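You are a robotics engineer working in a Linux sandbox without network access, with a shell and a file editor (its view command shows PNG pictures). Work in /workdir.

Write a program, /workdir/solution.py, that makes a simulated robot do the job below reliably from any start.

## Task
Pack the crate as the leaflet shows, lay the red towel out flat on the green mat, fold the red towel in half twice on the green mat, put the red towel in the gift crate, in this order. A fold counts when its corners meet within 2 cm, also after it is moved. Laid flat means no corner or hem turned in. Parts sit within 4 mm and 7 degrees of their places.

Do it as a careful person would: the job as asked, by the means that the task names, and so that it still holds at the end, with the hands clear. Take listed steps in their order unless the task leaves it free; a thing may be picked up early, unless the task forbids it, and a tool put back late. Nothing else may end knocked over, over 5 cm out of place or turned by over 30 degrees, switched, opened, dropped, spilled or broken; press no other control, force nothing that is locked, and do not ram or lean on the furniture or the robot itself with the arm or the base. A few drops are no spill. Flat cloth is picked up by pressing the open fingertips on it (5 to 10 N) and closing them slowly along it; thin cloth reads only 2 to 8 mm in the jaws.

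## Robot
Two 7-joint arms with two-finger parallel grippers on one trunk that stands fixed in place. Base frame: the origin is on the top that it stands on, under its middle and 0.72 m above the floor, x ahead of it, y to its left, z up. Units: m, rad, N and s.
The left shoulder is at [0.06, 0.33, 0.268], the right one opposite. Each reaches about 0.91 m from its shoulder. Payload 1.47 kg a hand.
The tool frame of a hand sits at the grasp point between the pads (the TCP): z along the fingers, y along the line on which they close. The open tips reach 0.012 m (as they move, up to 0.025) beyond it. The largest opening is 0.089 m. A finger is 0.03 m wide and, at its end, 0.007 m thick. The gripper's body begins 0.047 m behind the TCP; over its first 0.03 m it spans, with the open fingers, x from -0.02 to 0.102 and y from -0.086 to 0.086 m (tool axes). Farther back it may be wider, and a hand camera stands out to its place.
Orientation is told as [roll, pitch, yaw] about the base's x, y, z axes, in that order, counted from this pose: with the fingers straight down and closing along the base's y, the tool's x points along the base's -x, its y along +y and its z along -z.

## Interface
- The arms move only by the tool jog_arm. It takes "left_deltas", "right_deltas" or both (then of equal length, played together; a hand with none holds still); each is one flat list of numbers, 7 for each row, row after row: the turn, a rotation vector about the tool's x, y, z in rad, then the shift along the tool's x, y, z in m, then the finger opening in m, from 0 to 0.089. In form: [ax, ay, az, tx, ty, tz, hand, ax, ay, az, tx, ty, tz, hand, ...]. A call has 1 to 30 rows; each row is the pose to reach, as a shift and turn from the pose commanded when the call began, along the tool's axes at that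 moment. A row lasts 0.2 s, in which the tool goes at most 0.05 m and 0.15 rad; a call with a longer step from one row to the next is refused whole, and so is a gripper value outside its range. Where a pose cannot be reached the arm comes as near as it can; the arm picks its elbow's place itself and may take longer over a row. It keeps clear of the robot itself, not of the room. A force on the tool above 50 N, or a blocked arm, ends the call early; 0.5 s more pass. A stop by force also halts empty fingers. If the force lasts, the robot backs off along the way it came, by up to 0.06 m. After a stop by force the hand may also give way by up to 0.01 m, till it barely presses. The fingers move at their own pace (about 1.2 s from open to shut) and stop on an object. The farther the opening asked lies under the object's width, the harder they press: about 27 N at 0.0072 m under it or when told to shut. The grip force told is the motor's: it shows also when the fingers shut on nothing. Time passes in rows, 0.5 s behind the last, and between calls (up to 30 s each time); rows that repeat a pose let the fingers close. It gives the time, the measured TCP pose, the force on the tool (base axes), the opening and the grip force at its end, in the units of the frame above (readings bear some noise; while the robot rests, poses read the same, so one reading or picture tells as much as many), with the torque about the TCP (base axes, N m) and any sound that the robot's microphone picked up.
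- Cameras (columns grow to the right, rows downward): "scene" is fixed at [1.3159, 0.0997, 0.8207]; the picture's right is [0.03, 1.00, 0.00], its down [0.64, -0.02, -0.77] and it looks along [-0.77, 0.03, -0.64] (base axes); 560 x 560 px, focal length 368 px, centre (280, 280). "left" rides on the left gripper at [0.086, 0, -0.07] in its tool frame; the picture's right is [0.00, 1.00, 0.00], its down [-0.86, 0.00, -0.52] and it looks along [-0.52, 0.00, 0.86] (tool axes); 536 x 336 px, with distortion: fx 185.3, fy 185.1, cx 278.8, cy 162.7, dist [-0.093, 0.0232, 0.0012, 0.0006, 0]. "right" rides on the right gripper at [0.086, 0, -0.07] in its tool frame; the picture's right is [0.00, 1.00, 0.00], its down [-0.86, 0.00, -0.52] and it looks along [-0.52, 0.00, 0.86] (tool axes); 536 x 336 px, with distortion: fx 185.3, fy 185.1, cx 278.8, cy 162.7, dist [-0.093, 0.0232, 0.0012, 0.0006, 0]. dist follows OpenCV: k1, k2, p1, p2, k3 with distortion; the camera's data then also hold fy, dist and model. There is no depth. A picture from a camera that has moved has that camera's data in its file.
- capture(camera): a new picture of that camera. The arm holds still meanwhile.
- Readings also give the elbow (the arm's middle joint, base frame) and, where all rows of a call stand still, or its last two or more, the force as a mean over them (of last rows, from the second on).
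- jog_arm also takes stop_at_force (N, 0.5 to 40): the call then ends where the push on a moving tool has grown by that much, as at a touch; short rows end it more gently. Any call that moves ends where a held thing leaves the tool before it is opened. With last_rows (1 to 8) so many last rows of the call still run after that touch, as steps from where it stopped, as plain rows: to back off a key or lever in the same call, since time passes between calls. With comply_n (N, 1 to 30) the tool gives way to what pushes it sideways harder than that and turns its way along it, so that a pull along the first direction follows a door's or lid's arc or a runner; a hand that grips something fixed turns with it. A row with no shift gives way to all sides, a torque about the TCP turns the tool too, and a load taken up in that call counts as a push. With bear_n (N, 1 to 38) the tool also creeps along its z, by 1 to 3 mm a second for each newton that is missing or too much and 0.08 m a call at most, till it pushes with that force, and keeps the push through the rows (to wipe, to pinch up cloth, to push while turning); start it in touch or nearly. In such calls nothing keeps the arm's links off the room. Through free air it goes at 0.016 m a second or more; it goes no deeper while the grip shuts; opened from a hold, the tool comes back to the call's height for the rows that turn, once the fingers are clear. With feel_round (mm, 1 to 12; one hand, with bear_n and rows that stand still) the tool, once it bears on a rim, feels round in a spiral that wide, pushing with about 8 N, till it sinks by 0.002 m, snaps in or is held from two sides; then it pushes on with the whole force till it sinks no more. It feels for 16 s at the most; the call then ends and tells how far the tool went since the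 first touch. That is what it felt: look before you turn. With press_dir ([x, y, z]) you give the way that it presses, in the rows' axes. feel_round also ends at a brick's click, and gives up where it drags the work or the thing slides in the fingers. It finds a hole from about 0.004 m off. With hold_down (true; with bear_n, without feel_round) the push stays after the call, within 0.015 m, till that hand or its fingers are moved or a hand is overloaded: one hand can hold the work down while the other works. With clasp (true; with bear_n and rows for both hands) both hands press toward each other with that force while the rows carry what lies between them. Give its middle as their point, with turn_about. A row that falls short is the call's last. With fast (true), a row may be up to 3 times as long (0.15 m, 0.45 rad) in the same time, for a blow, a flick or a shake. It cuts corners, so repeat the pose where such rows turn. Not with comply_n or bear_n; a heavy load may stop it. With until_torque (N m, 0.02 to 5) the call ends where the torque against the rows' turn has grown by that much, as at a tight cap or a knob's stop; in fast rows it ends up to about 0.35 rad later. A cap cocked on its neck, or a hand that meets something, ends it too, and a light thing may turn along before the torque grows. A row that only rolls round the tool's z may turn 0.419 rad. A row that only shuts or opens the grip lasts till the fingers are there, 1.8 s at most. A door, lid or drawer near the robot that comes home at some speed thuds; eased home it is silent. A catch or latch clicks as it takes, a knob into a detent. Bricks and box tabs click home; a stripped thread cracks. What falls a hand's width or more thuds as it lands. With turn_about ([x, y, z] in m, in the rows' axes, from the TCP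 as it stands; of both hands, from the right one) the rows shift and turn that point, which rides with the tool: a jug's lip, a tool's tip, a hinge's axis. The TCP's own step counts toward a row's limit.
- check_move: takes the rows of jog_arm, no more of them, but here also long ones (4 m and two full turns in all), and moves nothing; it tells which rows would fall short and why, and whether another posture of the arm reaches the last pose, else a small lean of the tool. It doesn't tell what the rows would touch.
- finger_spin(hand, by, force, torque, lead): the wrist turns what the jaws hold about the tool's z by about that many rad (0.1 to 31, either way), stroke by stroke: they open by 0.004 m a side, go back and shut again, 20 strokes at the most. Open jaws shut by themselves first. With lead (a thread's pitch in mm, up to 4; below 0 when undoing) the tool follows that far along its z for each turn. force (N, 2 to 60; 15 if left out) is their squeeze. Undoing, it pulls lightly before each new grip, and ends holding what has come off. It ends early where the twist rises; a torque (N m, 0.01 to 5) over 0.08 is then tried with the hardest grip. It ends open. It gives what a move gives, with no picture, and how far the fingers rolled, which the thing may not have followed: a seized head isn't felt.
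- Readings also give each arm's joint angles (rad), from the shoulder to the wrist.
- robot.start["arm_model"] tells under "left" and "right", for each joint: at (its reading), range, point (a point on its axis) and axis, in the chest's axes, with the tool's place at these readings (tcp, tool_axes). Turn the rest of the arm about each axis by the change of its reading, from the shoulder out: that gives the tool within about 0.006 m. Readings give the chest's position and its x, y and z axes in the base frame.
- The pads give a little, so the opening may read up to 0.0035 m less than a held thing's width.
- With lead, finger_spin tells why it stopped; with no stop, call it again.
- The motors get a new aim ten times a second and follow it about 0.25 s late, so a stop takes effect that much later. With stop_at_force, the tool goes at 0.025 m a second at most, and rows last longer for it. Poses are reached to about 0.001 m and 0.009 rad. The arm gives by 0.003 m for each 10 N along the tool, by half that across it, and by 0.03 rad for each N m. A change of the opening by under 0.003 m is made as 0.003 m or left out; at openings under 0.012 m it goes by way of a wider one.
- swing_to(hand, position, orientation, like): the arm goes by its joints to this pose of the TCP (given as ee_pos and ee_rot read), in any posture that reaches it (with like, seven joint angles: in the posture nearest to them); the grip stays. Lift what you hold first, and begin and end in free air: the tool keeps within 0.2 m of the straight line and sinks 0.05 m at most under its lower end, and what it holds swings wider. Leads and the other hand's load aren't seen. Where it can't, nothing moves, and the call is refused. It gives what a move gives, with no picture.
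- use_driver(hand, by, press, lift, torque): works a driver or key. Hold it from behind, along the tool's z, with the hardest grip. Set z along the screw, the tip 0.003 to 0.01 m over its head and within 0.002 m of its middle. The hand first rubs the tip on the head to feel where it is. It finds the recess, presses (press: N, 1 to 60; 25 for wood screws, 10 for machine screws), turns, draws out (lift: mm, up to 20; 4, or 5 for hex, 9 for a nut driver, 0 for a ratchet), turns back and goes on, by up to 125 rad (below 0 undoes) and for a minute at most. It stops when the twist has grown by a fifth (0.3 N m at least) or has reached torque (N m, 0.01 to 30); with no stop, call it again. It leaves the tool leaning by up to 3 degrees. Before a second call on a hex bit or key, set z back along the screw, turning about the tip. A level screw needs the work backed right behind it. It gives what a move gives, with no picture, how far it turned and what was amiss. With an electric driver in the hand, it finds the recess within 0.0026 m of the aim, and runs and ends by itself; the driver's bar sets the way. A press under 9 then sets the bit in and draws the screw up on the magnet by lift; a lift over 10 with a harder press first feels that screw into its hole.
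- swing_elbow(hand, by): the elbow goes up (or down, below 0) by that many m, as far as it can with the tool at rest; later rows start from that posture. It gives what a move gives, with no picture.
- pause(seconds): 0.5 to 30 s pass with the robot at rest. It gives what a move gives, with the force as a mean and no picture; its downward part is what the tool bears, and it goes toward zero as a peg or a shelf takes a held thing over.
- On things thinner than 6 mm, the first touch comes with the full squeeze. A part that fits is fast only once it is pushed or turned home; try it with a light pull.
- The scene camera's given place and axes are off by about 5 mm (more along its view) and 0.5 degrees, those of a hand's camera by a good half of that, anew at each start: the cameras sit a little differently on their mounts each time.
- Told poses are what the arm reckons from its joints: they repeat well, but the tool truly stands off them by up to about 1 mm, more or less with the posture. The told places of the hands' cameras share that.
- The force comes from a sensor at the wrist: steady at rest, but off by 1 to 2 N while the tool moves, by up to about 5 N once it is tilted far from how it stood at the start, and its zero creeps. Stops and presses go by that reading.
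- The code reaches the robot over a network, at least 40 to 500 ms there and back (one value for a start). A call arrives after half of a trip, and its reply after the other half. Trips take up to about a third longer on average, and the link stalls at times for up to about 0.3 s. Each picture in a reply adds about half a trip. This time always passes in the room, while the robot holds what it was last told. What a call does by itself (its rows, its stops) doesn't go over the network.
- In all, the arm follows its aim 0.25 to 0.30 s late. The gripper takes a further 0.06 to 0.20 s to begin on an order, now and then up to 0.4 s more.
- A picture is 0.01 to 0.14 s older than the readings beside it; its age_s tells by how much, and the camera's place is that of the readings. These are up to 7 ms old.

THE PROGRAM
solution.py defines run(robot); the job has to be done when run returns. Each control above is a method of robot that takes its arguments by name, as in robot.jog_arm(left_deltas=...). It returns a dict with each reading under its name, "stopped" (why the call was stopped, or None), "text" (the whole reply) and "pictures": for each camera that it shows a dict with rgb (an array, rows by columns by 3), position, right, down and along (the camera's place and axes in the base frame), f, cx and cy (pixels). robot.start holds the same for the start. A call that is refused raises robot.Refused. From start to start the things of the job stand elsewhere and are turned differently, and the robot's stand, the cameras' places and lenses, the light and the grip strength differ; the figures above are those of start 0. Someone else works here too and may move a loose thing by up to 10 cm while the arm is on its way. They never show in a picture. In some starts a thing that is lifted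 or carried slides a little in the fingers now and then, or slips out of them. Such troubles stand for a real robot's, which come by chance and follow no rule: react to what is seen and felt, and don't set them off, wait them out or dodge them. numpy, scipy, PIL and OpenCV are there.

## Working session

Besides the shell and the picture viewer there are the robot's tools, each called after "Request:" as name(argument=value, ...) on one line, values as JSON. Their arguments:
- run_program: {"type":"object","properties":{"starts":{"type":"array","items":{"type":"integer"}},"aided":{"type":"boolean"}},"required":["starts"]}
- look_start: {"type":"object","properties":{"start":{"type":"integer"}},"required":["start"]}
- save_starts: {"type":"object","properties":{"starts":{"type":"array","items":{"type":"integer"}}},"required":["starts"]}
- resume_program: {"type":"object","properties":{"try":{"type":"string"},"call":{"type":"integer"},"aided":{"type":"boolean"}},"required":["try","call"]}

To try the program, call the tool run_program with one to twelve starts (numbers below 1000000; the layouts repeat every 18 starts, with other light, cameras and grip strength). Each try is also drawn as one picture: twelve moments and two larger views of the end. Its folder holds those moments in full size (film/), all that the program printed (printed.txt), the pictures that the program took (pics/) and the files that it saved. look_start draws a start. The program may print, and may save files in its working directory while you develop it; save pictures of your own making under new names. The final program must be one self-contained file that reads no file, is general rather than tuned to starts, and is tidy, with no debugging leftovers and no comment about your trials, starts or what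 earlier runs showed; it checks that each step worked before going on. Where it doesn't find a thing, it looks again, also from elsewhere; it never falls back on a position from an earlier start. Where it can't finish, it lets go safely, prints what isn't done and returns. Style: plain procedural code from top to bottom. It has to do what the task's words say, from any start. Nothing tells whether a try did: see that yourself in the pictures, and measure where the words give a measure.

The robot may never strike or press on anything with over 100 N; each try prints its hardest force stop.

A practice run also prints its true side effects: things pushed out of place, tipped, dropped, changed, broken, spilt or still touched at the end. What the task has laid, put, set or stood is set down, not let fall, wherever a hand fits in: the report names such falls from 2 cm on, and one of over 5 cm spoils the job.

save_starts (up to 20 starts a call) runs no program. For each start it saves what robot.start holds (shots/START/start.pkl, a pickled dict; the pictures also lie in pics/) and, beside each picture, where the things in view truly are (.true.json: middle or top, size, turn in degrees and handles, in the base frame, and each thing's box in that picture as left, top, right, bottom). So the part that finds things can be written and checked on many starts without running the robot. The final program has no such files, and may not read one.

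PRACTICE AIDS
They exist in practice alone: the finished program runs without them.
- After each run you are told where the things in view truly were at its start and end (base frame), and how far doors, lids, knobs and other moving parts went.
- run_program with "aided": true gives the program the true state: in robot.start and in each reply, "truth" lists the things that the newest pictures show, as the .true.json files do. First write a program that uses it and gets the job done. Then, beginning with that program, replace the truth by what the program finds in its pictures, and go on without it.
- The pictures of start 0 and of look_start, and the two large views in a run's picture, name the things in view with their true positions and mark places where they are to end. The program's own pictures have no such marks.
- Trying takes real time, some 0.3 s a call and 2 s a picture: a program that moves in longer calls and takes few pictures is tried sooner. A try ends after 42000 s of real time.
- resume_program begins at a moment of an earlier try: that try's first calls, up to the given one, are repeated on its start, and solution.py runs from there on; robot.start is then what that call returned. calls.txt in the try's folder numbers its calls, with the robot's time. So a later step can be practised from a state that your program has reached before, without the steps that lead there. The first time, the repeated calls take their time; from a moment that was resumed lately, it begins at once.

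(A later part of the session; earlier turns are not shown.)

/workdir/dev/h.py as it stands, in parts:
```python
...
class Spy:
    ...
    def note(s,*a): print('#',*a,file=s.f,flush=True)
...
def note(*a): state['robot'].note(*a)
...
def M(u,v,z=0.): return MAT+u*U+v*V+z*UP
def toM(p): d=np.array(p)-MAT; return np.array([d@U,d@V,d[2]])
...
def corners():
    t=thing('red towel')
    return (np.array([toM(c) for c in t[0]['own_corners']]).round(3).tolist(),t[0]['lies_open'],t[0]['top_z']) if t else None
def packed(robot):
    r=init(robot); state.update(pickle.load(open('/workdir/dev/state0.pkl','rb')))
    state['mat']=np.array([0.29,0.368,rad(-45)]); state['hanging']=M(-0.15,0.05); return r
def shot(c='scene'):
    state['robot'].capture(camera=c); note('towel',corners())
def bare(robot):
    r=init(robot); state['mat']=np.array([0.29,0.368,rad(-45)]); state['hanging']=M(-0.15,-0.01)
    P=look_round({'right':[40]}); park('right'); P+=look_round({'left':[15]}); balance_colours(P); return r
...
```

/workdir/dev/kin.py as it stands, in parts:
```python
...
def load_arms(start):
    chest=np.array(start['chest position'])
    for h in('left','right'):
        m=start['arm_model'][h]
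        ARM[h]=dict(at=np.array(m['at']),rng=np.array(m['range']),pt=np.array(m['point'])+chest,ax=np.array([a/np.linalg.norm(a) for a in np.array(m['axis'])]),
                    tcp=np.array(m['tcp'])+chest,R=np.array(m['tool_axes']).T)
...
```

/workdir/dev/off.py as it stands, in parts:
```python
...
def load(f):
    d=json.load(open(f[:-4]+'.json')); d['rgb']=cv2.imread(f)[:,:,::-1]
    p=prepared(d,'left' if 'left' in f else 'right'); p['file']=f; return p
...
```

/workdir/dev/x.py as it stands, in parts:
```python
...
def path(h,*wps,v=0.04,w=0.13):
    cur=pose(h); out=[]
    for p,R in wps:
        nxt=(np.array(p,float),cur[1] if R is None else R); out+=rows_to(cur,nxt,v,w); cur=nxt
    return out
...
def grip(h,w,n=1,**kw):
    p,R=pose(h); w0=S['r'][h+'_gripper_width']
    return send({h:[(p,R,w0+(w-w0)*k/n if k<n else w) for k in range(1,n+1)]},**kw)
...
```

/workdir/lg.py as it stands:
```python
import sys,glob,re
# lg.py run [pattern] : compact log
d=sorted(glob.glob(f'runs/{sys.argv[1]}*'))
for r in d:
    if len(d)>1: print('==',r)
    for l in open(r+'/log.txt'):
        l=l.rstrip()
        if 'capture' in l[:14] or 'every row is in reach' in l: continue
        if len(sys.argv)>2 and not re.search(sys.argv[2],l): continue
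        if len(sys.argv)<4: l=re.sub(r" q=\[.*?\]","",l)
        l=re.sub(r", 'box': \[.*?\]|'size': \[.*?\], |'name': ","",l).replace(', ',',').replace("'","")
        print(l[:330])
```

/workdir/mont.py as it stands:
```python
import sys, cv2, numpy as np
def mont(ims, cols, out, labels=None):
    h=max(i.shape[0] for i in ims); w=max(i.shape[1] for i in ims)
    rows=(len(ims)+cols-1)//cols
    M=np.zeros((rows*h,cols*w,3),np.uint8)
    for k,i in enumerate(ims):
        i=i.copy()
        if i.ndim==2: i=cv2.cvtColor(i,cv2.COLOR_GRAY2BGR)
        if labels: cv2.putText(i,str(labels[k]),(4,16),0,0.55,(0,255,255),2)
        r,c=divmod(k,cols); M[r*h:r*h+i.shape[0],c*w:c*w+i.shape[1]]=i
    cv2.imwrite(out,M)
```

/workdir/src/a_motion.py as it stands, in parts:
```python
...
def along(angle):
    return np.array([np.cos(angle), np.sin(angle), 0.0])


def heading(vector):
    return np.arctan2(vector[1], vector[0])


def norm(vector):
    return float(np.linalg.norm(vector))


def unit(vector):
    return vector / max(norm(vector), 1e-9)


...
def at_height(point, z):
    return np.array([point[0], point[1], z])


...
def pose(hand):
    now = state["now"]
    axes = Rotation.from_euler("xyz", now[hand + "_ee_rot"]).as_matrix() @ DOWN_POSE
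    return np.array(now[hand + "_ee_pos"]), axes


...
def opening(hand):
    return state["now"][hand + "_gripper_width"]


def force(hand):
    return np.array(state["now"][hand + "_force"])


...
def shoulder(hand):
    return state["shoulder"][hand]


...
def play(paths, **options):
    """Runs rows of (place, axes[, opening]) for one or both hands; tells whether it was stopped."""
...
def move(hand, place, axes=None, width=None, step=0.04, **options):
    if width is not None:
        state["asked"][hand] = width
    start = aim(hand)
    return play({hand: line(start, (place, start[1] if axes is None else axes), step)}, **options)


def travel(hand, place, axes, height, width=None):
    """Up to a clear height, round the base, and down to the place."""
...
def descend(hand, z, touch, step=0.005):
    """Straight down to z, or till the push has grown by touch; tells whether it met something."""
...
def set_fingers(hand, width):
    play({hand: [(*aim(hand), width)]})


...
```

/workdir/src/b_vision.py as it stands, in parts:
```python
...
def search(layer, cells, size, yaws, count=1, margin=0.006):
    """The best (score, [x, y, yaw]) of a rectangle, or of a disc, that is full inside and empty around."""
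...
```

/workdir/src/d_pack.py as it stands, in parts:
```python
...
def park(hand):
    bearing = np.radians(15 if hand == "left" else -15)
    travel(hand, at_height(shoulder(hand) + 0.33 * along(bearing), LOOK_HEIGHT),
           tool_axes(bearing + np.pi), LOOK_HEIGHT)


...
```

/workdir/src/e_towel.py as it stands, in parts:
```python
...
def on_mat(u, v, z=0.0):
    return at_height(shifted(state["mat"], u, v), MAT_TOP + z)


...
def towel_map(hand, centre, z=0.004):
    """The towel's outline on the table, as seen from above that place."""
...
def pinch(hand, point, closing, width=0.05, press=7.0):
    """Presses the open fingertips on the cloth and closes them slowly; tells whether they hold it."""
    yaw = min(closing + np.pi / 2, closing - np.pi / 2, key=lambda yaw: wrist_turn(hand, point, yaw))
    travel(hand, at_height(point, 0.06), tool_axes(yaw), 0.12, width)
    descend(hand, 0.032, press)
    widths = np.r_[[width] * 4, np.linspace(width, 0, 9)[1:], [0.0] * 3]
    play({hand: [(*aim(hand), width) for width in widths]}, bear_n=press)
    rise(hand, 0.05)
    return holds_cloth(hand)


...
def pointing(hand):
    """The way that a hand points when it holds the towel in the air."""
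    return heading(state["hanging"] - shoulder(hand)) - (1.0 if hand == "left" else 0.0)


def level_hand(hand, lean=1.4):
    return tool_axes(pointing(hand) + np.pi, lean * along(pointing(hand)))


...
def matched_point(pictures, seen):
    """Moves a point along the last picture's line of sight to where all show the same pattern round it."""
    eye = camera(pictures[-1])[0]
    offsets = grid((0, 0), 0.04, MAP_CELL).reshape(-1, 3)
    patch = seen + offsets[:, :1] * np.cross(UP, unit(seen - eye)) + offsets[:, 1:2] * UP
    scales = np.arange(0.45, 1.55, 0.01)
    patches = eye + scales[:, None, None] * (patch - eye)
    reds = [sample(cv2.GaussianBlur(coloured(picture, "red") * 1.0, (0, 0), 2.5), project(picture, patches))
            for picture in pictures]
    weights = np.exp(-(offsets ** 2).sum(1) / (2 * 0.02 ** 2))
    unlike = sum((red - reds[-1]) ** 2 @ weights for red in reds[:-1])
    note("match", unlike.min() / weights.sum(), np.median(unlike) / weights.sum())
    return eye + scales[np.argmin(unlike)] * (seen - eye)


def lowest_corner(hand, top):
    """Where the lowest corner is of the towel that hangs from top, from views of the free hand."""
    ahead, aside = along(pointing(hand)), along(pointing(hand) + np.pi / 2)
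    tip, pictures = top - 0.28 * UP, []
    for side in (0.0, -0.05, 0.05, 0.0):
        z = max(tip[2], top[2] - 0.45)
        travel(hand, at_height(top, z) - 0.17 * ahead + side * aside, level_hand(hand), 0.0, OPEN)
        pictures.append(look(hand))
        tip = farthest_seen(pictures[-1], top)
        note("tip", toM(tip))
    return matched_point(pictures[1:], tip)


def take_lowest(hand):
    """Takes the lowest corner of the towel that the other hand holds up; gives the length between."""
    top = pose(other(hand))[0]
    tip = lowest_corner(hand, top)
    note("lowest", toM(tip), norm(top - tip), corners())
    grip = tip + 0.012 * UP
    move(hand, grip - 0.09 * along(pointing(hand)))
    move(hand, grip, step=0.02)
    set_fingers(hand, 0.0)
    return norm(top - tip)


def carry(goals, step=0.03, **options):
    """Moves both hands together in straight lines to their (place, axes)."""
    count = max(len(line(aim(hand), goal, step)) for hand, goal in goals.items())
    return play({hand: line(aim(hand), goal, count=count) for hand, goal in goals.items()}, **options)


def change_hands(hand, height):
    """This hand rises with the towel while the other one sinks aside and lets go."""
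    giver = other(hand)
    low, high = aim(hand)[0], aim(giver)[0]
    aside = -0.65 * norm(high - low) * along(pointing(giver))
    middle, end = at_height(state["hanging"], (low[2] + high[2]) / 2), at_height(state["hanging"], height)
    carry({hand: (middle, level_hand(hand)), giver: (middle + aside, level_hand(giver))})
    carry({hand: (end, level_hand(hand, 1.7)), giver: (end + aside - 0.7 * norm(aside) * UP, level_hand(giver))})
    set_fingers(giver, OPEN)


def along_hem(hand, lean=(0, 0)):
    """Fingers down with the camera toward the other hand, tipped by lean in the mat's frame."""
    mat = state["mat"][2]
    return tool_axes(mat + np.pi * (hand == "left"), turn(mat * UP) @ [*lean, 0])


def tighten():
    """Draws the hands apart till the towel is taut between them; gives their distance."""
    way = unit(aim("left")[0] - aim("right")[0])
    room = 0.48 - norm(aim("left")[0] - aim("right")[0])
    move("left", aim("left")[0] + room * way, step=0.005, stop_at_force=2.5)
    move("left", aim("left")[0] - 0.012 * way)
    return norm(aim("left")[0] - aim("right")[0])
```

View /workdir/runs/028_start0/film.png

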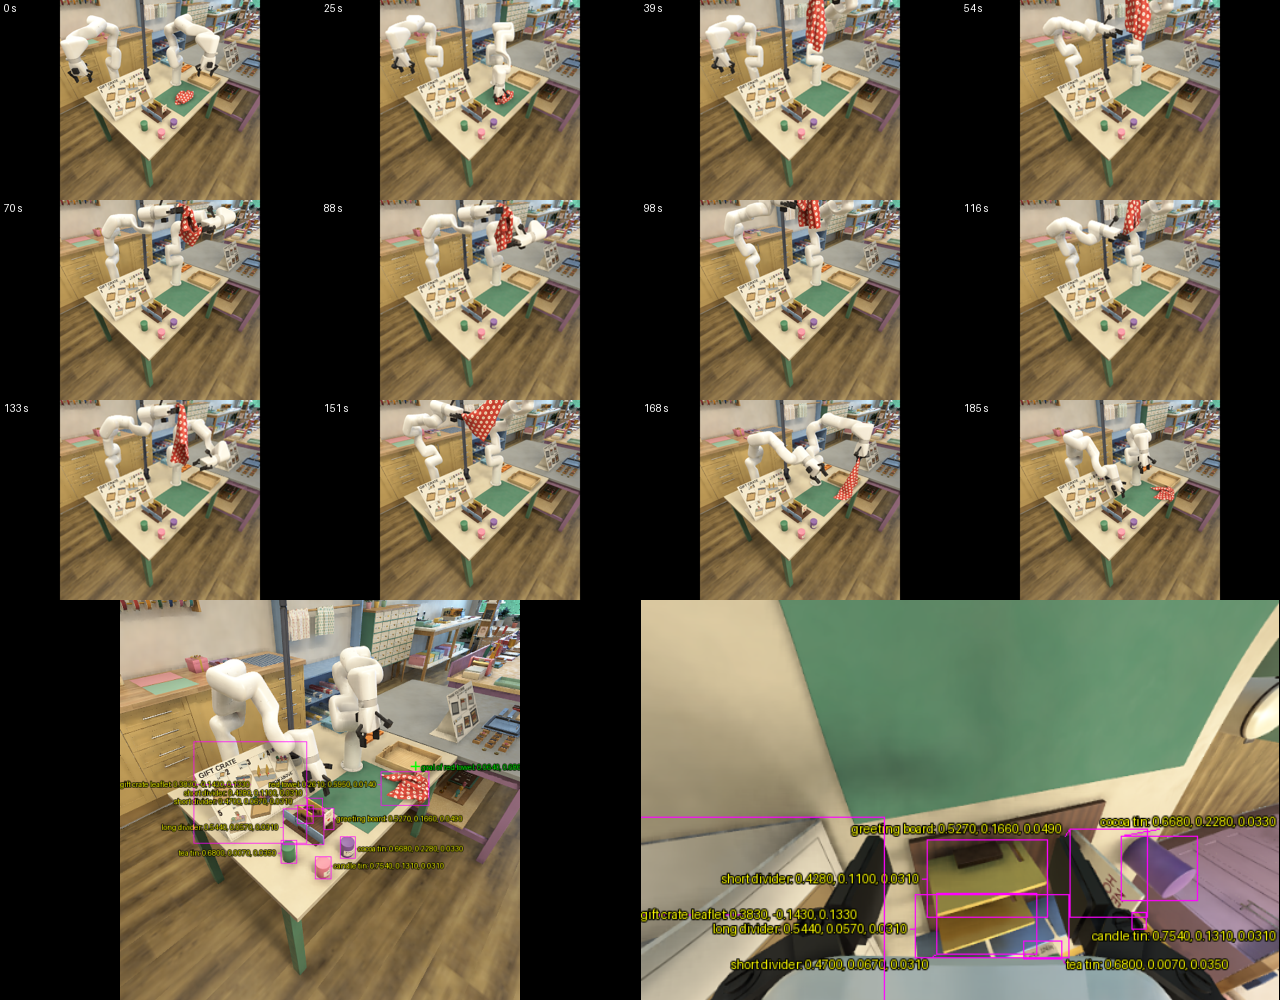

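```bash
cd /workdir && python - <<'E'
s=open('src/e_towel.py').read()
i=s.index('def change_hands'); j=s.index('def along_hem')
s=s[:i]+s[j:]
s=s.replace('''    move(hand, grip - 0.09 * along(pointing(hand)))
''','''    move(hand, grip - 0.09 * along(pointing(hand)) - 0.01 * UP, level_hand(hand, 1.9))
''')
s=s.replace('''        note("tip", toM(tip))\n''','').replace('''    note("match", unlike.min() / weights.sum(), np.median(unlike) / weights.sum())\n''','')
s=s.replace('''    descend(hand, 0.032, press)
    widths = np.r_[[width] * 4, np.linspace(width, 0, 9)[1:], [0.0] * 3]
    play({hand: [(*aim(hand), width) for width in widths]}, bear_n=press)
''','''    descend(hand, 0.032, press)
    widths = np.r_[[width] * 4, np.linspace(width, 0, 9)[1:], [0.0] * 3]
    if play({hand: [(*aim(hand), width) for width in widths]}, bear_n=press):
        play({hand: [(*aim(hand), width) for width in widths[widths < opening(hand)]]}, bear_n=press)
    note("pinched", opening(hand), state["now"][hand + "_grip_force"])
''')
s+='''

def spread(length, ends, leans):
    """Holds the towel out between the hands and lowers it while drawing it toward the robot."""
    right = on_mat(0.2, 0.14, 0.34)
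    way = unit(on_mat(-1, 0.1) - on_mat(0, 0))
    carry({"right": (right, along_hem("right", (0, 1.0))), "left": (right + length * way, along_hem("left"))})
'''
open('src/e_towel.py','w').write(s)
s=open('dev/h.py').read()
s=s.replace("(np.array([toM(c) for c in t[0]['own_corners']]).round(3).tolist(),t[0]['lies_open'],t[0]['top_z'])","(' '.join('(%d,%d,%d)'%tuple(np.round(toM(c)*1e3)) for c in t[0]['own_corners']),t[0]['lies_open'],t[0]['top_z'])")
s+='''
def mm(p): return '(%d,%d,%d)'%tuple(np.round(toM(p)*1e3))
'''
open('dev/h.py','w').write(s)
E
cat > solution.py <<'E'
import sys; sys.path.insert(0,'/workdir')
from dev.h import *
def hold(R,w,D,lr,ll=(0,0),step=0.03): carry({'right':(R,along_hem('right',(0,lr))),'left':(R+D*unit(w),along_hem('left',ll))},step=step)
@guarded
def run(robot):
    r=bare(robot)
    pts=towel_map('left',M(0,0.02)); c=pts.mean(0); pts=pts[np.linalg.norm((pts-shoulder('left'))[:,:2],axis=1)>0.24]; tip=pts[np.argmax((pts-c)@(-U))]
    d=unit(c-tip); pinch('left',tip+0.02*d,heading(d),0.06); note(mm(pose('left')[0]),opening('left'))
    travel('left',at_height(state['hanging'],0.84),level_hand('left',1.4),0.5); state['now']=r.pause(seconds=3.0)
    L=take_lowest('right'); note('LENGTH',L,opening('right'),mm(pose('right')[0])); shot('right')
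    D=L+0.01
    hold(M(-0.21,0.1,0.33),U+0.1*V,D,1.0); hold(M(-0.21,0.1,0.24),U+0.1*V,D,1.0); shot()
    hold(M(-0.21,-0.11,0.06),U+0.25*V,D,0.3,step=0.02)
    set_fingers('left',0.05)
    pts=towel_map('left',M(0.0,0.06)); note('laid',corners())
    A=pose('right')[0]; dist=np.linalg.norm((pts-A)[:,:2],axis=1); pts=pts[(dist>0.3)&(dist<0.40)]
    w=unit(U+0.25*V); n=unit(V-0.25*U); tip=pts[np.argmax(pts@(0.35*w+0.94*n))]
    near=pts[np.linalg.norm(pts-tip,axis=1)<0.04]; d=unit(near.mean(0)-tip); note('corner',mm(tip),norm((tip-A)[:2]),d@U,d@V)
    pinch('left',tip+0.012*d,heading(d),0.05); note(opening('left')); shot('left')
    hold(M(-0.16,0.05,0.36),U+0.1*V,0.3,0.8); shot()
    for k in range(8):
        hold(M(-0.16,0.05,0.36),U+0.1*V,0.31+0.01*k,0.8); note(0.31+0.01*k,force('left')@U,force('right')@U)
        if force('left')@U<-2.5: break
    D=0.31+0.01*k-0.01
    shot(); shot('left'); shot('right')
    hold(M(-0.16,0.16,0.33),U+0.1*V,D,1.1); hold(M(-0.16,0.16,0.25),U+0.1*V,D,1.1); shot()
    hold(M(-0.16,-0.05,0.05),U,D,0.3,(0,-0.35),step=0.02); shot()
    hold(M(-0.16,-0.085,0.03),U,D,0.3,(0,-0.45),step=0.01); shot()
    play({h:[(*aim(h),0.025)] for h in HANDS}); shot()
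    carry({'left':(aim('left')[0]+0.1*UP+0.04*V,aim('left')[1]),'right':(aim('right')[0]+0.1*UP,aim('right')[1])})
    park('right'); towel_map('left',M(0.0,0.04)); note('end',corners())
E
```

```text
(no output)
```

Request:
run_program(starts=[0,2], aided=true)

```text
start 0: the program ran to its end; ended at 150 s after 69 calls; force stops 0; side effects: none; picture: runs/029_start0/film.png
truly, at the start (base frame, m): long divider middle [0.544, 0.057, 0.031], turned -135.0 degrees; short divider middle [0.47, 0.067, 0.031], turned -135.0 degrees; short divider middle [0.428, 0.11, 0.031], turned -135.0 degrees; greeting board middle [0.527, 0.166, 0.049], turned 135.0 degrees; tea tin middle [0.68, 0.007, 0.035], turned -120.0 degrees; candle tin middle [0.754, 0.131, 0.031], turned 161.0 degrees; cocoa tin middle [0.668, 0.228, 0.033], turned 122.0 degrees; red towel middle [0.336, 0.376, 0.029], its own corners [[0.353, 0.35, 0.004], [0.265, 0.429, 0.004], [0.355, 0.317, 0.061], [0.426, 0.28, 0.004]], 21% lying open; green mat top [0.29, 0.368, 0.003], turned 135.0 degrees; gift crate top [0.064, 0.686, 0.005], turned 135.0 degrees; gift crate leaflet middle [0.383, -0.143, 0.133], turned 133.0 degrees
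truly, at the end (base frame, m): long divider middle [0.544, 0.057, 0.031], turned -135.0 degrees; short divider middle [0.47, 0.067, 0.031], turned -135.0 degrees; short divider middle [0.428, 0.11, 0.031], turned -135.0 degrees; greeting board middle [0.527, 0.166, 0.049], turned 135.0 degrees; tea tin middle [0.68, 0.007, 0.035], turned -120.0 degrees; candle tin middle [0.754, 0.131, 0.031], turned 161.0 degrees; cocoa tin middle [0.668, 0.228, 0.033], turned 122.0 degrees; red towel middle [0.232, 0.375, 0.013], its own corners [[0.056, 0.424, 0.012], [0.311, 0.18, 0.004], [0.258, 0.411, 0.024], [0.277, 0.577, 0.004]], 45% lying open; green mat top [0.29, 0.368, 0.003], turned 135.0 degrees; gift crate top [0.064, 0.686, 0.005], turned 135.0 degrees; gift crate leaflet middle [0.383, -0.143, 0.133], turned 133.0 degrees

start 2: the program ran to its end; ended at 128 s after 68 calls; force stops 0; side effects: none; picture: runs/029_start2/film.png
truly, at the start (base frame, m): long divider middle [0.544, 0.056, 0.031], turned -135.0 degrees; short divider middle [0.47, 0.067, 0.031], turned -135.0 degrees; short divider middle [0.428, 0.11, 0.031], turned -135.0 degrees; greeting board middle [0.527, 0.166, 0.049], turned 135.0 degrees; tea tin middle [0.655, 0.223, 0.035], turned 138.0 degrees; candle tin middle [0.712, 0.157, 0.031], turned -137.0 degrees; cocoa tin middle [0.63, -0.013, 0.033], turned -48.0 degrees; red towel middle [0.321, 0.337, 0.024], its own corners [[0.337, 0.36, 0.01], [0.214, 0.341, 0.004], [0.396, 0.326, 0.04], [0.473, 0.302, 0.004]], 24% lying open; green mat top [0.29, 0.368, 0.003], turned 135.0 degrees; gift crate top [0.064, 0.686, 0.005], turned 135.0 degrees; gift crate leaflet middle [0.38, -0.133, 0.133], turned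 132.0 degrees
truly, at the end (base frame, m): long divider middle [0.544, 0.056, 0.031], turned -135.0 degrees; short divider middle [0.47, 0.067, 0.031], turned -135.0 degrees; short divider middle [0.428, 0.11, 0.031], turned -135.0 degrees; greeting board middle [0.527, 0.166, 0.049], turned 135.0 degrees; tea tin middle [0.655, 0.223, 0.035], turned 138.0 degrees; candle tin middle [0.712, 0.157, 0.031], turned -137.0 degrees; cocoa tin middle [0.63, -0.013, 0.033], turned -48.0 degrees; red towel middle [0.406, 0.323, 0.018], its own corners [[0.495, 0.354, 0.004], [0.317, 0.182, 0.039], [0.457, 0.389, 0.023], [0.305, 0.401, 0.022]], 29% lying open; green mat top [0.29, 0.368, 0.003], turned 135.0 degrees; gift crate top [0.064, 0.686, 0.005], turned 135.0 degrees; gift crate leaflet middle [0.384, -0.128, 0.133], turned 131.0 degrees
```

```bash
cd /workdir && cat > tl.sh <<'E'
#!/bin/bash
# notes and alarms only
python lg.py $1 '^#|short by|leant|left the|slip|\[the|stopped' | sed -E 's/ r=\[[^]]*\]//; s/ T=\[[^]]*\]//; s/; the commanded pose.*//; s/approached as far as the arm can//' | cut -c1-${2:-200}
E
chmod +x tl.sh; ./tl.sh 029
```

```text
== runs/029_start0
# pinched 0.0076 8.6
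# (-139,34,44) 0.0032
# lowest [-0.2214 -0.0189  0.4716] 0.3719073208636797 ((-222,-28,596) (-226,-27,471) (-156,-49,571) (-172,-64,831),0.13,0.87)
# LENGTH 0.3719073208636797 0.0016 (-221,-19,483)
# towel ((-223,-28,596) (-227,-33,470) (-158,-49,571) (-173,-64,831),0.13,0.87)
# towel ((62,118,2) (-220,84,251) (-47,126,66) (158,104,181),0.26,0.258)
# laid ((27,107,3) (-218,-117,80) (-64,57,1) (144,-36,1),0.44,0.09)
# corner (25,105,4) 0.3194235048179709 0.2567996916541396 -0.9664646493102264
# pinched 0.0071 21.2
# 0.0021
# towel ((25,93,24) (-218,-117,80) (-63,60,1) (144,-36,1),0.45,0.09)
# towel ((136,81,338) (-168,35,375) (50,125,326) (162,71,86),0.25,0.381)
# 0.31 -0.4949747468305833 0.282842712474619
# 0.32 -0.35355339059327384 0.7071067811865476
# 0.33 -0.35355339059327384 0.7071067811865475
# 0.33999999999999997 -0.9899494936611666 1.3435028842544403
# 0.35 -1.0606601717798214 1.2020815280171309
# 0.36 -1.3435028842544403 1.767766952966369
# 0.37 -0.5656854249492381 0.919238815542512
# 0.38 -2.333452377915607 2.7577164466275357
# towel ((215,88,339) (-160,34,376) (52,86,253) (127,72,117),0.18,0.379)
# towel ((215,88,339) (-160,34,376) (52,87,253) (127,69,117),0.18,0.379)
# towel ((215,88,339) (-160,34,376) (52,83,253) (127,68,117),0.18,0.379)
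# towel ((205,197,229) (-161,141,261) (41,202,134) (153,177,-2),0.19,0.264)
# towel ((208,-57,30) (-158,-57,71) (47,49,28) (144,164,1),0.4,0.074)
# towel ((210,-91,12) (-160,-92,52) (51,11,25) (155,142,1),0.42,0.055)
# towel ((213,-87,26) (-141,-105,36) (53,8,21) (157,139,1),0.43,0.039)
# end ((205,-126,9) (-148,-118,1) (53,8,21) (157,139,1),0.45,0.032)
== runs/029_start2
# pinched 0.0025 20.3
# (-165,65,43) 0.0025
# lowest [-0.1782 -0.0377  0.4155] 0.42111572132372355 ((-124,-57,595) (-177,-37,408) (-224,6,510) (-163,-13,843),0.12,0.853)
25 jog_a t=53.4 (4) r n=4 p=[0.3359,0.1293,0.4192] F=[0.0,-0.3,-0.1] w=0.0887 g=0.0  [the right forearm leant on something,up to 117 N,stops so far: 1,stopped in row 4 (right hand): the arm was blocke
# LENGTH 0.42111572132372355 0.0025 (-178,-38,428)
# towel ((-130,-57,594) (-183,-59,421) (-225,-10,511) (-163,-13,842),0.12,0.853)
# towel ((57,95,23) (-213,81,253) (-103,169,28) (208,144,224),0.29,0.257)
# laid ((42,81,2) (-213,-117,83) (-123,106,1) (222,-27,12),0.53,0.086)
# corner (44,76,4) 0.31366338241760705 0.4489808600760956 -0.8935413741317912
# pinched 0.0 17.9
# 0.0
# towel ((45,77,1) (-213,-117,83) (-129,107,1) (214,-20,16),0.53,0.086)
# towel ((-175,49,46) (-164,34,377) (-95,98,132) (18,23,23),0.12,0.38)
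# 0.31 -0.5656854249492381 0.282842712474619
# 0.32 -0.07071067811865477 0.21213203435596428
# 0.33 -0.07071067811865477 0.4949747468305833
# 0.33999999999999997 -0.07071067811865477 0.6363961030678928
# 0.35 0.14142135623730953 0.4949747468305833
# 0.36 -0.14142135623730953 0.4242640687119285
# 0.37 -0.35355339059327384 0.3535533905932738
# 0.38 0.21213203435596428 0.07071067811865474
# towel ((-180,35,46) (-163,33,376) (-105,110,130) (16,23,23),0.13,0.379)
# towel ((-178,37,46) (-163,33,376) (-106,112,130) (16,23,23),0.13,0.379)
# towel ((-179,36,46) (-163,33,376) (-107,107,129) (16,23,23),0.13,0.379)
# towel ((-155,135,1) (-165,139,260) (-120,271,35) (14,35,17),0.2,0.263)
# towel ((-155,135,1) (-164,-58,72) (-106,167,2) (12,33,19),0.25,0.076)
# towel ((-155,135,1) (-163,-93,53) (-104,132,22) (12,33,19),0.25,0.06)
# towel ((-155,135,1) (-148,-99,43) (-103,133,20) (13,34,19),0.28,0.059)
# end ((-155,135,1) (-151,-112,36) (-103,133,20) (13,34,19),0.29,0.059)
```

```bash
cd /workdir && python lg.py 029_start2 '^2[0-7] ' q | sed -E 's/ F=.*g=[0-9.]*//' | cut -c1-170; python - <<'E'
import sys; sys.path.insert(0,'/workdir')
from dev.off import *
from dev import kin
import re
kin.load_arms(pickle.load(open('shots/2/start.pkl','rb')))
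for l in open('runs/029_start2/log.txt'):
    if re.match(r'2[45] jog',l):
        q=eval(re.search(r'q=(\[.*?\])',l)[1]); t,R,P,A=kin.fk('right',np.array(q)); print([mm(p) for p in P[[1,3,5,6]]],mm(t))
sel=sorted(glob.glob('runs/029_start0/pics/*.png')); print([x[-14:-4].split('/')[-1] for x in sel[5:]])
sel=[x for x in sel if 'scene' not in x][-5:]+[x for x in sorted(glob.glob('runs/029_start2/pics/*.png')) if 'left' in x][-4:-3]
mont([cv2.imread(x)[:280,60:480] for x in sel],3,'viz/a.png',[x[-13:-4] for x in sel])
E
```

```text
21 jog_a t=50.3 (4) r n=3 p=[0.2649,0.1336,0.4039] r=[-0.044,1.403,-2.129] q=[1.42,-0.3,-0.06,2.66,0.49,-0.68,-0.36]
23 jog_a t=51.6 (3) r n=2 p=[0.3089,0.1094,0.4037] r=[-0.038,1.403,-2.124] q=[1.43,-0.34,-0.28,2.7,0.2,-0.65,-0.23]
25 jog_a t=53.4 (4) r n=4 p=[0.3359,0.1293,0.4192] r=[3.133,1.386,1.047] q=[1.45,0.06,-0.46,2.56,-0.06,-1.24,0.06]  [the right forearm leant on something,up to 117 N,stop
26 jog_a t=55.4 (5) r n=6 p=[0.3893,0.2152,0.4317] r=[-3.14,1.379,1.056] q=[1.38,0.33,-0.44,2.17,-0.07,-1.11,0.18]  [stops so far: 1]
27 jog_a t=61.1 (15) r n=1 p=[0.3888,0.2156,0.4315] r=[-3.142,1.379,1.056] q=[1.38,0.33,-0.44,2.17,-0.07,-1.11,0.18]  [stops so far: 1]
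['(-331,-656,265)', '(-310,-591,555)', '(-267,-355,298)', '(-242,-279,391)'] (-203,-137,420)
['011_left', '024_right', '028_right', '031_right', '033_right', '038_right', '042_scene', '047_left', '055_left', '057_scene', '067_scene', '068_left', '069_right', '072_scene', '074_scene', '076_scene', '078_scene', '084_left']
```

View /workdir/viz/a.png

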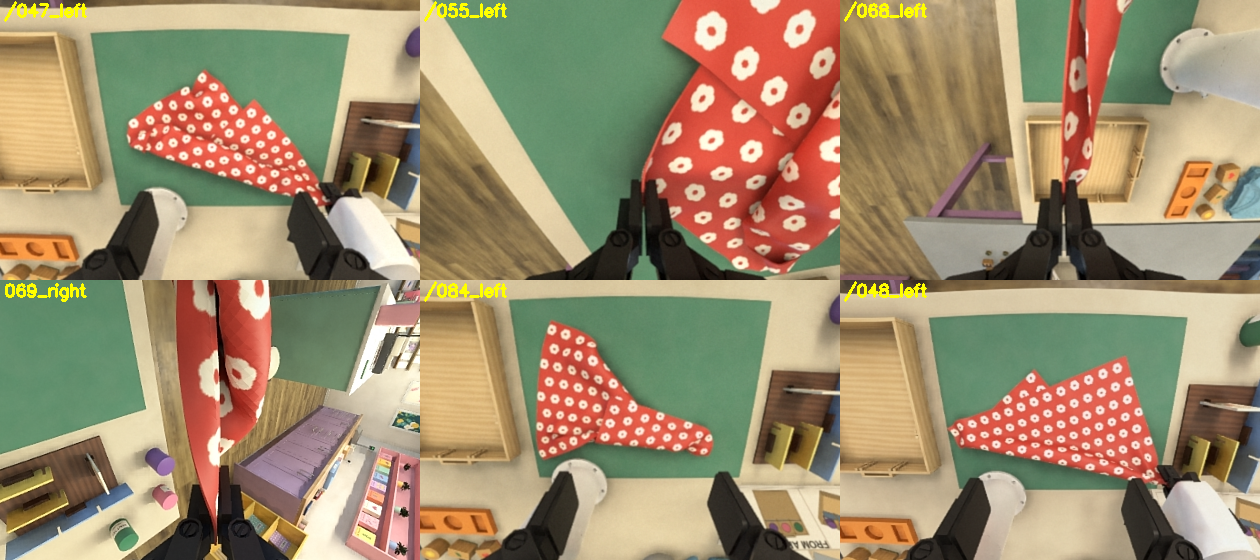

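```bash
cd /workdir && python - <<'E'
s=open('src/e_towel.py').read()
s=s.replace('''    move(hand, grip - 0.09 * along(pointing(hand)) - 0.01 * UP, level_hand(hand, 1.9))
''','''    lean = np.interp(grip[2], [0.33, 0.41, 0.5], [1.1, 1.4, 1.75])     # keeps the wrist above the leaflet
    move(hand, grip - 0.09 * along(pointing(hand)), level_hand(hand, lean))
''')
s=s.replace("z = max(tip[2], top[2] - 0.45)","z = max(tip[2], 0.43)")
s=s.replace('''note("lowest", toM(tip), norm(top - tip), corners())''','''note("lowest", mm(tip), norm(top - tip), corners())''')
s=s[:s.index('def tighten')]+'''def hold_out(right, way, length, right_lean, left_lean=0.0, step=0.03):
    """Carries the towel to where the right hand is at right and the left one length from it."""
    carry({"right": (right, along_hem("right", (0, right_lean))),
           "left": (right + length * unit(way), along_hem("left", (0, left_lean)))}, step)


def tighten(shortest, longest):
    """Draws the hands apart till the towel pulls at them; gives their distance."""
    right, way = aim("right")[0], unit(aim("left")[0] - aim("right")[0])
    slack = None
    for length in np.arange(shortest, longest, 0.012):
        move("left", right + length * way)
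        pull = (force("right") - force("left")) @ way / 2
        slack = pull if slack is None else slack
        if pull > slack + 1.2:
            break
    note("taut", length, pull - slack)
    return length - 0.006
'''
open('src/e_towel.py','w').write(s)
s=open('dev/h.py').read()
s=s.replace("state['hanging']=M(-0.15,-0.01)","state['hanging']=M(-0.15,0.02)")
open('dev/h.py','w').write(s)
E
cat > solution.py <<'E'
import sys; sys.path.insert(0,'/workdir')
from dev.h import *
@guarded
def run(robot):
    r=bare(robot)
    pts=towel_map('left',M(0,0.02)); c=pts.mean(0); pts=pts[np.linalg.norm((pts-shoulder('left'))[:,:2],axis=1)>0.24]; tip=pts[np.argmax((pts-c)@(-U))]
    d=unit(c-tip); pinch('left',tip+0.02*d,heading(d),0.06); note(mm(pose('left')[0]),opening('left'))
    travel('left',at_height(state['hanging'],0.87),level_hand('left',1.55),0.5); state['now']=r.pause(seconds=3.0)
    L=take_lowest('right'); note('LENGTH',L,opening('right'),mm(pose('right')[0])); shot('right')
    D=L+0.015
    hold_out(M(-0.21,0.08,0.36),U+0.5*V,D,0.9); hold_out(M(-0.21,0.08,0.24),U+0.5*V,D,0.9); shot()
    hold_out(M(-0.21,-0.11,0.07),U+0.2*V,D,0.3,-0.2,step=0.02)
    set_fingers('left',0.05)
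    for k in range(3):
        pts=towel_map('left',M(0.0,0.06)); note('laid',corners())
        A=pose('right')[0]; dist=np.linalg.norm((pts-A)[:,:2],axis=1); pts=pts[(dist>0.3)&(dist<0.40)]
        w=unit(U+0.2*V); n=unit(V-0.2*U); tip=pts[np.argmax(pts@(0.35*w+0.94*n))]
        near=pts[np.linalg.norm(pts-tip,axis=1)<0.04]; d=unit(near.mean(0)-tip); note('corner',mm(tip),norm((tip-A)[:2]),d@U,d@V)
        if pinch('left',tip+0.012*d,heading(d),0.05): break
    note(opening('left')); shot('left')
    carry({'right':(M(-0.14,0.0,0.2),along_hem('right',(0,0.5))),'left':(M(-0.06,0.08,0.5),along_hem('left'))}); shot()
    hold_out(M(-0.16,0.05,0.36),U+0.1*V,0.3,0.8); shot()
    D=tighten(0.3,0.39); shot()
    hold_out(M(-0.16,0.19,0.35),U+0.1*V,D,1.15); hold_out(M(-0.16,0.19,0.28),U+0.1*V,D,1.15); shot()
    hold_out(M(-0.16,-0.03,0.06),U,D,0.3,-0.25,step=0.02); shot()
    hold_out(M(-0.16,-0.07,0.035),U,D,0.3,-0.35,step=0.01); shot()
    play({h:[(*aim(h),0.025)] for h in HANDS}); shot()
    carry({'left':(aim('left')[0]+0.1*UP+0.02*V,aim('left')[1]),'right':(aim('right')[0]+0.1*UP,aim('right')[1])})
    park('right'); towel_map('left',M(0.0,0.04)); note('end',corners())
E
```

```text
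(no output)
```

Request:
run_program(starts=[0,2,4], aided=true)

```text
start 0: the program ran to its end; ended at 148 s after 64 calls; force stops 0; side effects: none; picture: runs/030_start0/film.png
truly, at the start (base frame, m): long divider middle [0.544, 0.057, 0.031], turned -135.0 degrees; short divider middle [0.47, 0.067, 0.031], turned -135.0 degrees; short divider middle [0.428, 0.11, 0.031], turned -135.0 degrees; greeting board middle [0.527, 0.166, 0.049], turned 135.0 degrees; tea tin middle [0.68, 0.007, 0.035], turned -120.0 degrees; candle tin middle [0.754, 0.131, 0.031], turned 161.0 degrees; cocoa tin middle [0.668, 0.228, 0.033], turned 122.0 degrees; red towel middle [0.336, 0.376, 0.029], its own corners [[0.353, 0.35, 0.004], [0.265, 0.429, 0.004], [0.355, 0.317, 0.061], [0.426, 0.28, 0.004]], 21% lying open; green mat top [0.29, 0.368, 0.003], turned 135.0 degrees; gift crate top [0.064, 0.686, 0.005], turned 135.0 degrees; gift crate leaflet middle [0.383, -0.143, 0.133], turned 133.0 degrees
truly, at the end (base frame, m): long divider middle [0.544, 0.057, 0.031], turned -135.0 degrees; short divider middle [0.47, 0.067, 0.031], turned -135.0 degrees; short divider middle [0.428, 0.11, 0.031], turned -135.0 degrees; greeting board middle [0.527, 0.166, 0.049], turned 135.0 degrees; tea tin middle [0.68, 0.007, 0.035], turned -120.0 degrees; candle tin middle [0.754, 0.131, 0.031], turned 161.0 degrees; cocoa tin middle [0.668, 0.228, 0.033], turned 122.0 degrees; red towel middle [0.276, 0.381, 0.007], its own corners [[0.122, 0.402, 0.005], [0.308, 0.277, 0.009], [0.489, 0.283, 0.004], [0.267, 0.608, 0.013]], 82% lying open; green mat top [0.29, 0.368, 0.003], turned 135.0 degrees; gift crate top [0.064, 0.686, 0.005], turned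 135.0 degrees; gift crate leaflet middle [0.383, -0.143, 0.133], turned 133.0 degrees

start 2: the program ran to its end; ended at 132 s after 67 calls; force stops 0; side effects: none; picture: runs/030_start2/film.png
truly, at the start (base frame, m): long divider middle [0.544, 0.056, 0.031], turned -135.0 degrees; short divider middle [0.47, 0.067, 0.031], turned -135.0 degrees; short divider middle [0.428, 0.11, 0.031], turned -135.0 degrees; greeting board middle [0.527, 0.166, 0.049], turned 135.0 degrees; tea tin middle [0.655, 0.223, 0.035], turned 138.0 degrees; candle tin middle [0.712, 0.157, 0.031], turned -137.0 degrees; cocoa tin middle [0.63, -0.013, 0.033], turned -48.0 degrees; red towel middle [0.321, 0.337, 0.024], its own corners [[0.337, 0.36, 0.01], [0.214, 0.341, 0.004], [0.396, 0.326, 0.04], [0.473, 0.302, 0.004]], 24% lying open; green mat top [0.29, 0.368, 0.003], turned 135.0 degrees; gift crate top [0.064, 0.686, 0.005], turned 135.0 degrees; gift crate leaflet middle [0.38, -0.133, 0.133], turned 132.0 degrees
truly, at the end (base frame, m): long divider middle [0.544, 0.056, 0.031], turned -135.0 degrees; short divider middle [0.47, 0.067, 0.031], turned -135.0 degrees; short divider middle [0.428, 0.11, 0.031], turned -135.0 degrees; greeting board middle [0.527, 0.166, 0.049], turned 135.0 degrees; tea tin middle [0.655, 0.223, 0.035], turned 138.0 degrees; candle tin middle [0.712, 0.157, 0.031], turned -137.0 degrees; cocoa tin middle [0.63, -0.013, 0.033], turned -48.0 degrees; red towel middle [0.24, 0.379, 0.013], its own corners [[0.105, 0.468, 0.006], [0.35, 0.187, 0.017], [0.291, 0.441, 0.004], [0.287, 0.525, 0.018]], 41% lying open; green mat top [0.29, 0.368, 0.003], turned 135.0 degrees; gift crate top [0.064, 0.686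, 0.005], turned 135.0 degrees; gift crate leaflet middle [0.38, -0.133, 0.133], turned 132.0 degrees

start 4: the program ran to its end; ended at 150 s after 70 calls; force stops 0; side effects: none; picture: runs/030_start4/film.png
truly, at the start (base frame, m): long divider middle [0.544, 0.056, 0.031], turned -135.0 degrees; short divider middle [0.47, 0.067, 0.031], turned -135.0 degrees; short divider middle [0.428, 0.11, 0.031], turned -135.0 degrees; greeting board middle [0.527, 0.166, 0.049], turned 135.0 degrees; tea tin middle [0.633, 0.214, 0.035], turned 68.0 degrees; candle tin middle [0.66, 0.045, 0.031], turned -8.0 degrees; cocoa tin middle [0.594, 0.297, 0.033], turned 142.0 degrees; red towel middle [0.341, 0.31, 0.024], its own corners [[0.371, 0.285, 0.006], [0.25, 0.334, 0.004], [0.396, 0.256, 0.041], [0.481, 0.24, 0.004]], 23% lying open; green mat top [0.29, 0.368, 0.003], turned 135.0 degrees; gift crate top [0.064, 0.686, 0.005], turned 135.0 degrees; gift crate leaflet middle [0.378, -0.112, 0.133], turned 135.0 degrees
truly, at the end (base frame, m): long divider middle [0.544, 0.056, 0.031], turned -135.0 degrees; short divider middle [0.47, 0.067, 0.031], turned -135.0 degrees; short divider middle [0.428, 0.11, 0.031], turned -135.0 degrees; greeting board middle [0.527, 0.166, 0.049], turned 135.0 degrees; tea tin middle [0.633, 0.214, 0.035], turned 68.0 degrees; candle tin middle [0.66, 0.045, 0.031], turned -8.0 degrees; cocoa tin middle [0.594, 0.297, 0.033], turned 142.0 degrees; red towel middle [0.29, 0.396, 0.006], its own corners [[0.066, 0.455, 0.008], [0.357, 0.234, 0.006], [0.476, 0.307, 0.004], [0.276, 0.635, 0.004]], 90% lying open; green mat top [0.29, 0.368, 0.003], turned 135.0 degrees; gift crate top [0.064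, 0.686, 0.005], turned 135.0 degrees; gift crate leaflet middle [0.378, -0.112, 0.133], turned 135.0 degrees
```

```bash
cd /workdir && ./tl.sh 030; grep -h " r n=" runs/030_start0/log.txt | grep -o "q=\[[^]]*\]" | awk -F, '{print $2}' | sort -n | tail -1; python - <<'E'
import glob,cv2
from mont import mont
sel=[]
for s in (0,2,4):
    f=[x for x in sorted(glob.glob(f'runs/030_start{s}/pics/*.png')) if 'left' in x]
    sel+=f[-3:]
mont([cv2.imread(x)[:250,80:460] for x in sel],3,'viz/a.png',[x[-12:-4] for x in sel])
E
```

```text
== runs/030_start0
# pinched 0.0076 8.6
# (-139,34,44) 0.0032
# lowest (-170,69,511) 0.3578913006486746 ((-163,39,637) (-175,67,510) (-132,-18,606) (-184,-30,876),0.13,0.901)
# LENGTH 0.3578913006486746 0.0016 (-170,69,522)
# towel ((-161,35,636) (-176,54,518) (-121,-22,609) (-182,-30,876),0.13,0.901)
# towel ((26,162,11) (-212,68,249) (-57,158,50) (109,206,198),0.18,0.257)
# laid ((6,122,1) (-213,-114,84) (-63,73,1) (139,-57,1),0.51,0.089)
# corner (3,114,4) 0.30883072629979597 0.7217450740175304 -0.6921589760534999
# pinched 0.0023 26.7
# 0.0023
# towel ((17,112,19) (-213,-114,84) (-68,78,3) (144,-55,1),0.49,0.09)
# towel ((-67,81,473) (-143,-7,213) (-46,4,53) (-72,58,236),0.14,0.49)
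# towel ((132,81,333) (-163,40,370) (-199,27,173) (115,139,101),0.14,0.373)
# taut 0.324 3.2896283838308675
# towel ((153,83,334) (-161,40,370) (-187,23,169) (131,142,103),0.14,0.373)
# towel ((148,221,254) (-162,177,286) (-182,151,85) (127,281,22),0.14,0.293)
# towel ((151,-36,35) (-163,-35,73) (-198,93,1) (177,199,9),0.71,0.076)
# towel ((151,-79,11) (-163,-74,48) (-202,83,1) (185,153,11),0.73,0.051)
# towel ((142,-93,4) (-77,-52,6) (-201,81,1) (186,153,10),0.82,0.031)
# end ((143,-95,2) (-77,-52,6) (-201,81,1) (186,153,10),0.82,0.031)
== runs/030_start2
# pinched 0.0025 20.3
# (-165,65,43) 0.0025
# lowest (-183,5,452) 0.4137664514771588 ((-190,-83,643) (-180,4,444) (-238,27,550) (-162,19,875),0.13,0.889)
# LENGTH 0.4137664514771588 0.0019 (-182,5,464)
# towel ((-184,-76,641) (-180,16,444) (-232,17,549) (-162,19,875),0.12,0.889)
# towel ((47,169,12) (-231,89,234) (-95,147,8) (164,272,223),0.25,0.25)
# laid ((25,114,3) (-231,-106,61) (-109,113,1) (199,-76,20),0.55,0.082)
# corner (28,108,4) 0.3225423890683618 0.33632050927569224 -0.9417475856303212
# pinched 0.0019 21.4
# 0.0019
# towel ((25,96,19) (-231,-106,61) (-113,115,1) (189,-69,15),0.52,0.082)
# towel ((-67,78,471) (-161,5,192) (-33,135,321) (-36,144,242),0.15,0.479)
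# towel ((131,80,332) (-180,57,354) (24,91,185) (130,68,94),0.2,0.37)
# taut 0.36000000000000004 1.446091541207813
# towel ((192,86,333) (-179,56,355) (46,87,215) (112,41,142),0.19,0.376)
# towel ((185,226,254) (-180,197,277) (40,226,136) (120,197,49),0.19,0.288)
# towel ((187,-36,34) (-180,-28,53) (47,95,1) (116,117,7),0.37,0.07)
# towel ((187,-78,9) (-180,-67,29) (52,59,1) (112,110,15),0.4,0.046)
# towel ((194,-78,3) (-162,-73,33) (50,52,1) (113,109,15),0.41,0.036)
# end ((202,-60,3) (-170,-86,14) (51,52,1) (113,109,15),0.41,0.036)
== runs/030_start4
# pinched 0.002 18.2
# (-200,42,44) 0.002
# lowest (-226,-24,431) 0.44285560339573443 ((-155,4,620) (-229,-16,432) (-141,59,533) (-158,18,858),0.15,0.887)
# LENGTH 0.44285560339573443 0.0017 (-225,-24,442)
# towel ((-152,5,621) (-223,-17,433) (-136,61,533) (-158,18,858),0.15,0.887)
# towel ((89,201,21) (-220,86,234) (-66,102,60) (205,286,229),0.25,0.252)
# laid ((71,129,1) (-221,-109,63) (-77,22,1) (250,-76,-1),0.59,0.089)
# corner (78,132,4) 0.37765987654555916 -0.04192235204360582 -0.9991208717663405
# pinched 0.0069 3.6
# 0.0017
# towel ((71,120,21) (-221,-109,63) (-77,22,1) (247,-54,-1),0.61,0.089)
# towel ((-66,79,474) (-148,3,193) (-63,30,26) (-39,69,217),0.11,0.489)
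# towel ((132,79,334) (-169,54,355) (-222,85,156) (154,78,74),0.26,0.374)
# taut 0.38400000000000006 2.539946068845909
# towel ((214,88,335) (-167,54,355) (-186,32,139) (201,71,78),0.18,0.374)
# towel ((208,228,255) (-169,196,277) (-177,133,49) (202,208,-2),0.17,0.289)
# towel ((210,-36,36) (-169,-29,55) (-167,95,1) (198,212,-2),0.76,0.08)
# towel ((211,-78,12) (-169,-69,30) (-175,88,1) (199,180,1),0.83,0.055)
# towel ((216,-79,19) (-146,-61,13) (-175,88,1) (199,179,1),0.89,0.039)
# end ((220,-97,5) (-142,-47,3) (-175,88,1) (199,179,1),0.9,0.024)
 0.98
```

View /workdir/viz/a.png

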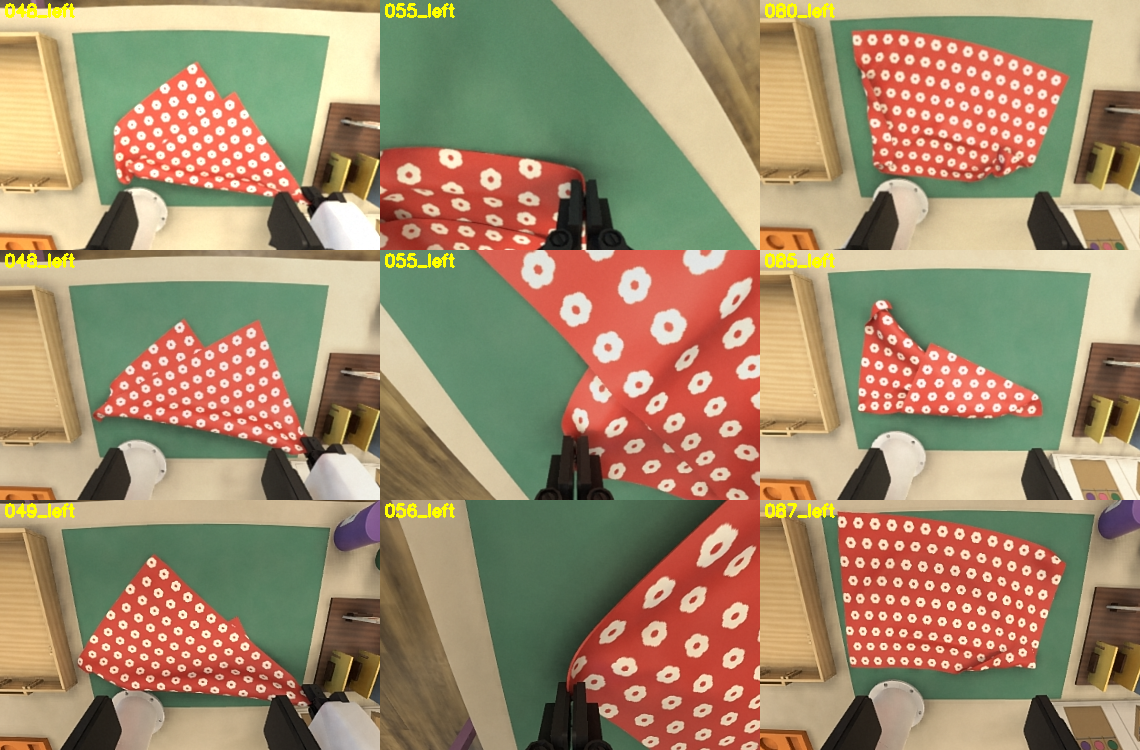

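```bash
cd /workdir && grep -n -A3 "pinched 0.0019" runs/030_start2/log.txt | cut -c1-90; cat > solution.py <<'E'
import sys; sys.path.insert(0,'/workdir')
from dev.h import *
def shake(v,n=3,hands=HANDS):
    play({h:[(aim(h)[0]+s*v,aim(h)[1]) for s in [1,0]*n+[0]] for h in hands},fast=True)
@guarded
def run(robot):
    r=packed(robot)
    hold_out(M(-0.18,0.05,0.36),U+0.2*V,0.34,0.8); shot()
    note('up'); shake(0.1*UP); shot()
    note('side'); shake(0.1*V); shot()
    note('right high'); carry({'right':(M(-0.15,0.0,0.5),along_hem('right',(0,1.0))),'left':(M(0.0,0.15,0.23),along_hem('left'))}); shot()
    note('shake'); shake(0.08*UP); shot()
    hold_out(M(-0.18,0.05,0.36),U+0.2*V,0.34,0.8); shot()
E
```

```text
52:# pinched 0.0019 21.4
53-40 jog_a t=91.5 (5) l n=1 p=[0.3359, 0.4598, 0.0472] r=[0.0, 0.0, 2.018] F=[0.1, -0.4, 
54-# 0.0019
55-41 capture {'camera': 'left'}
```

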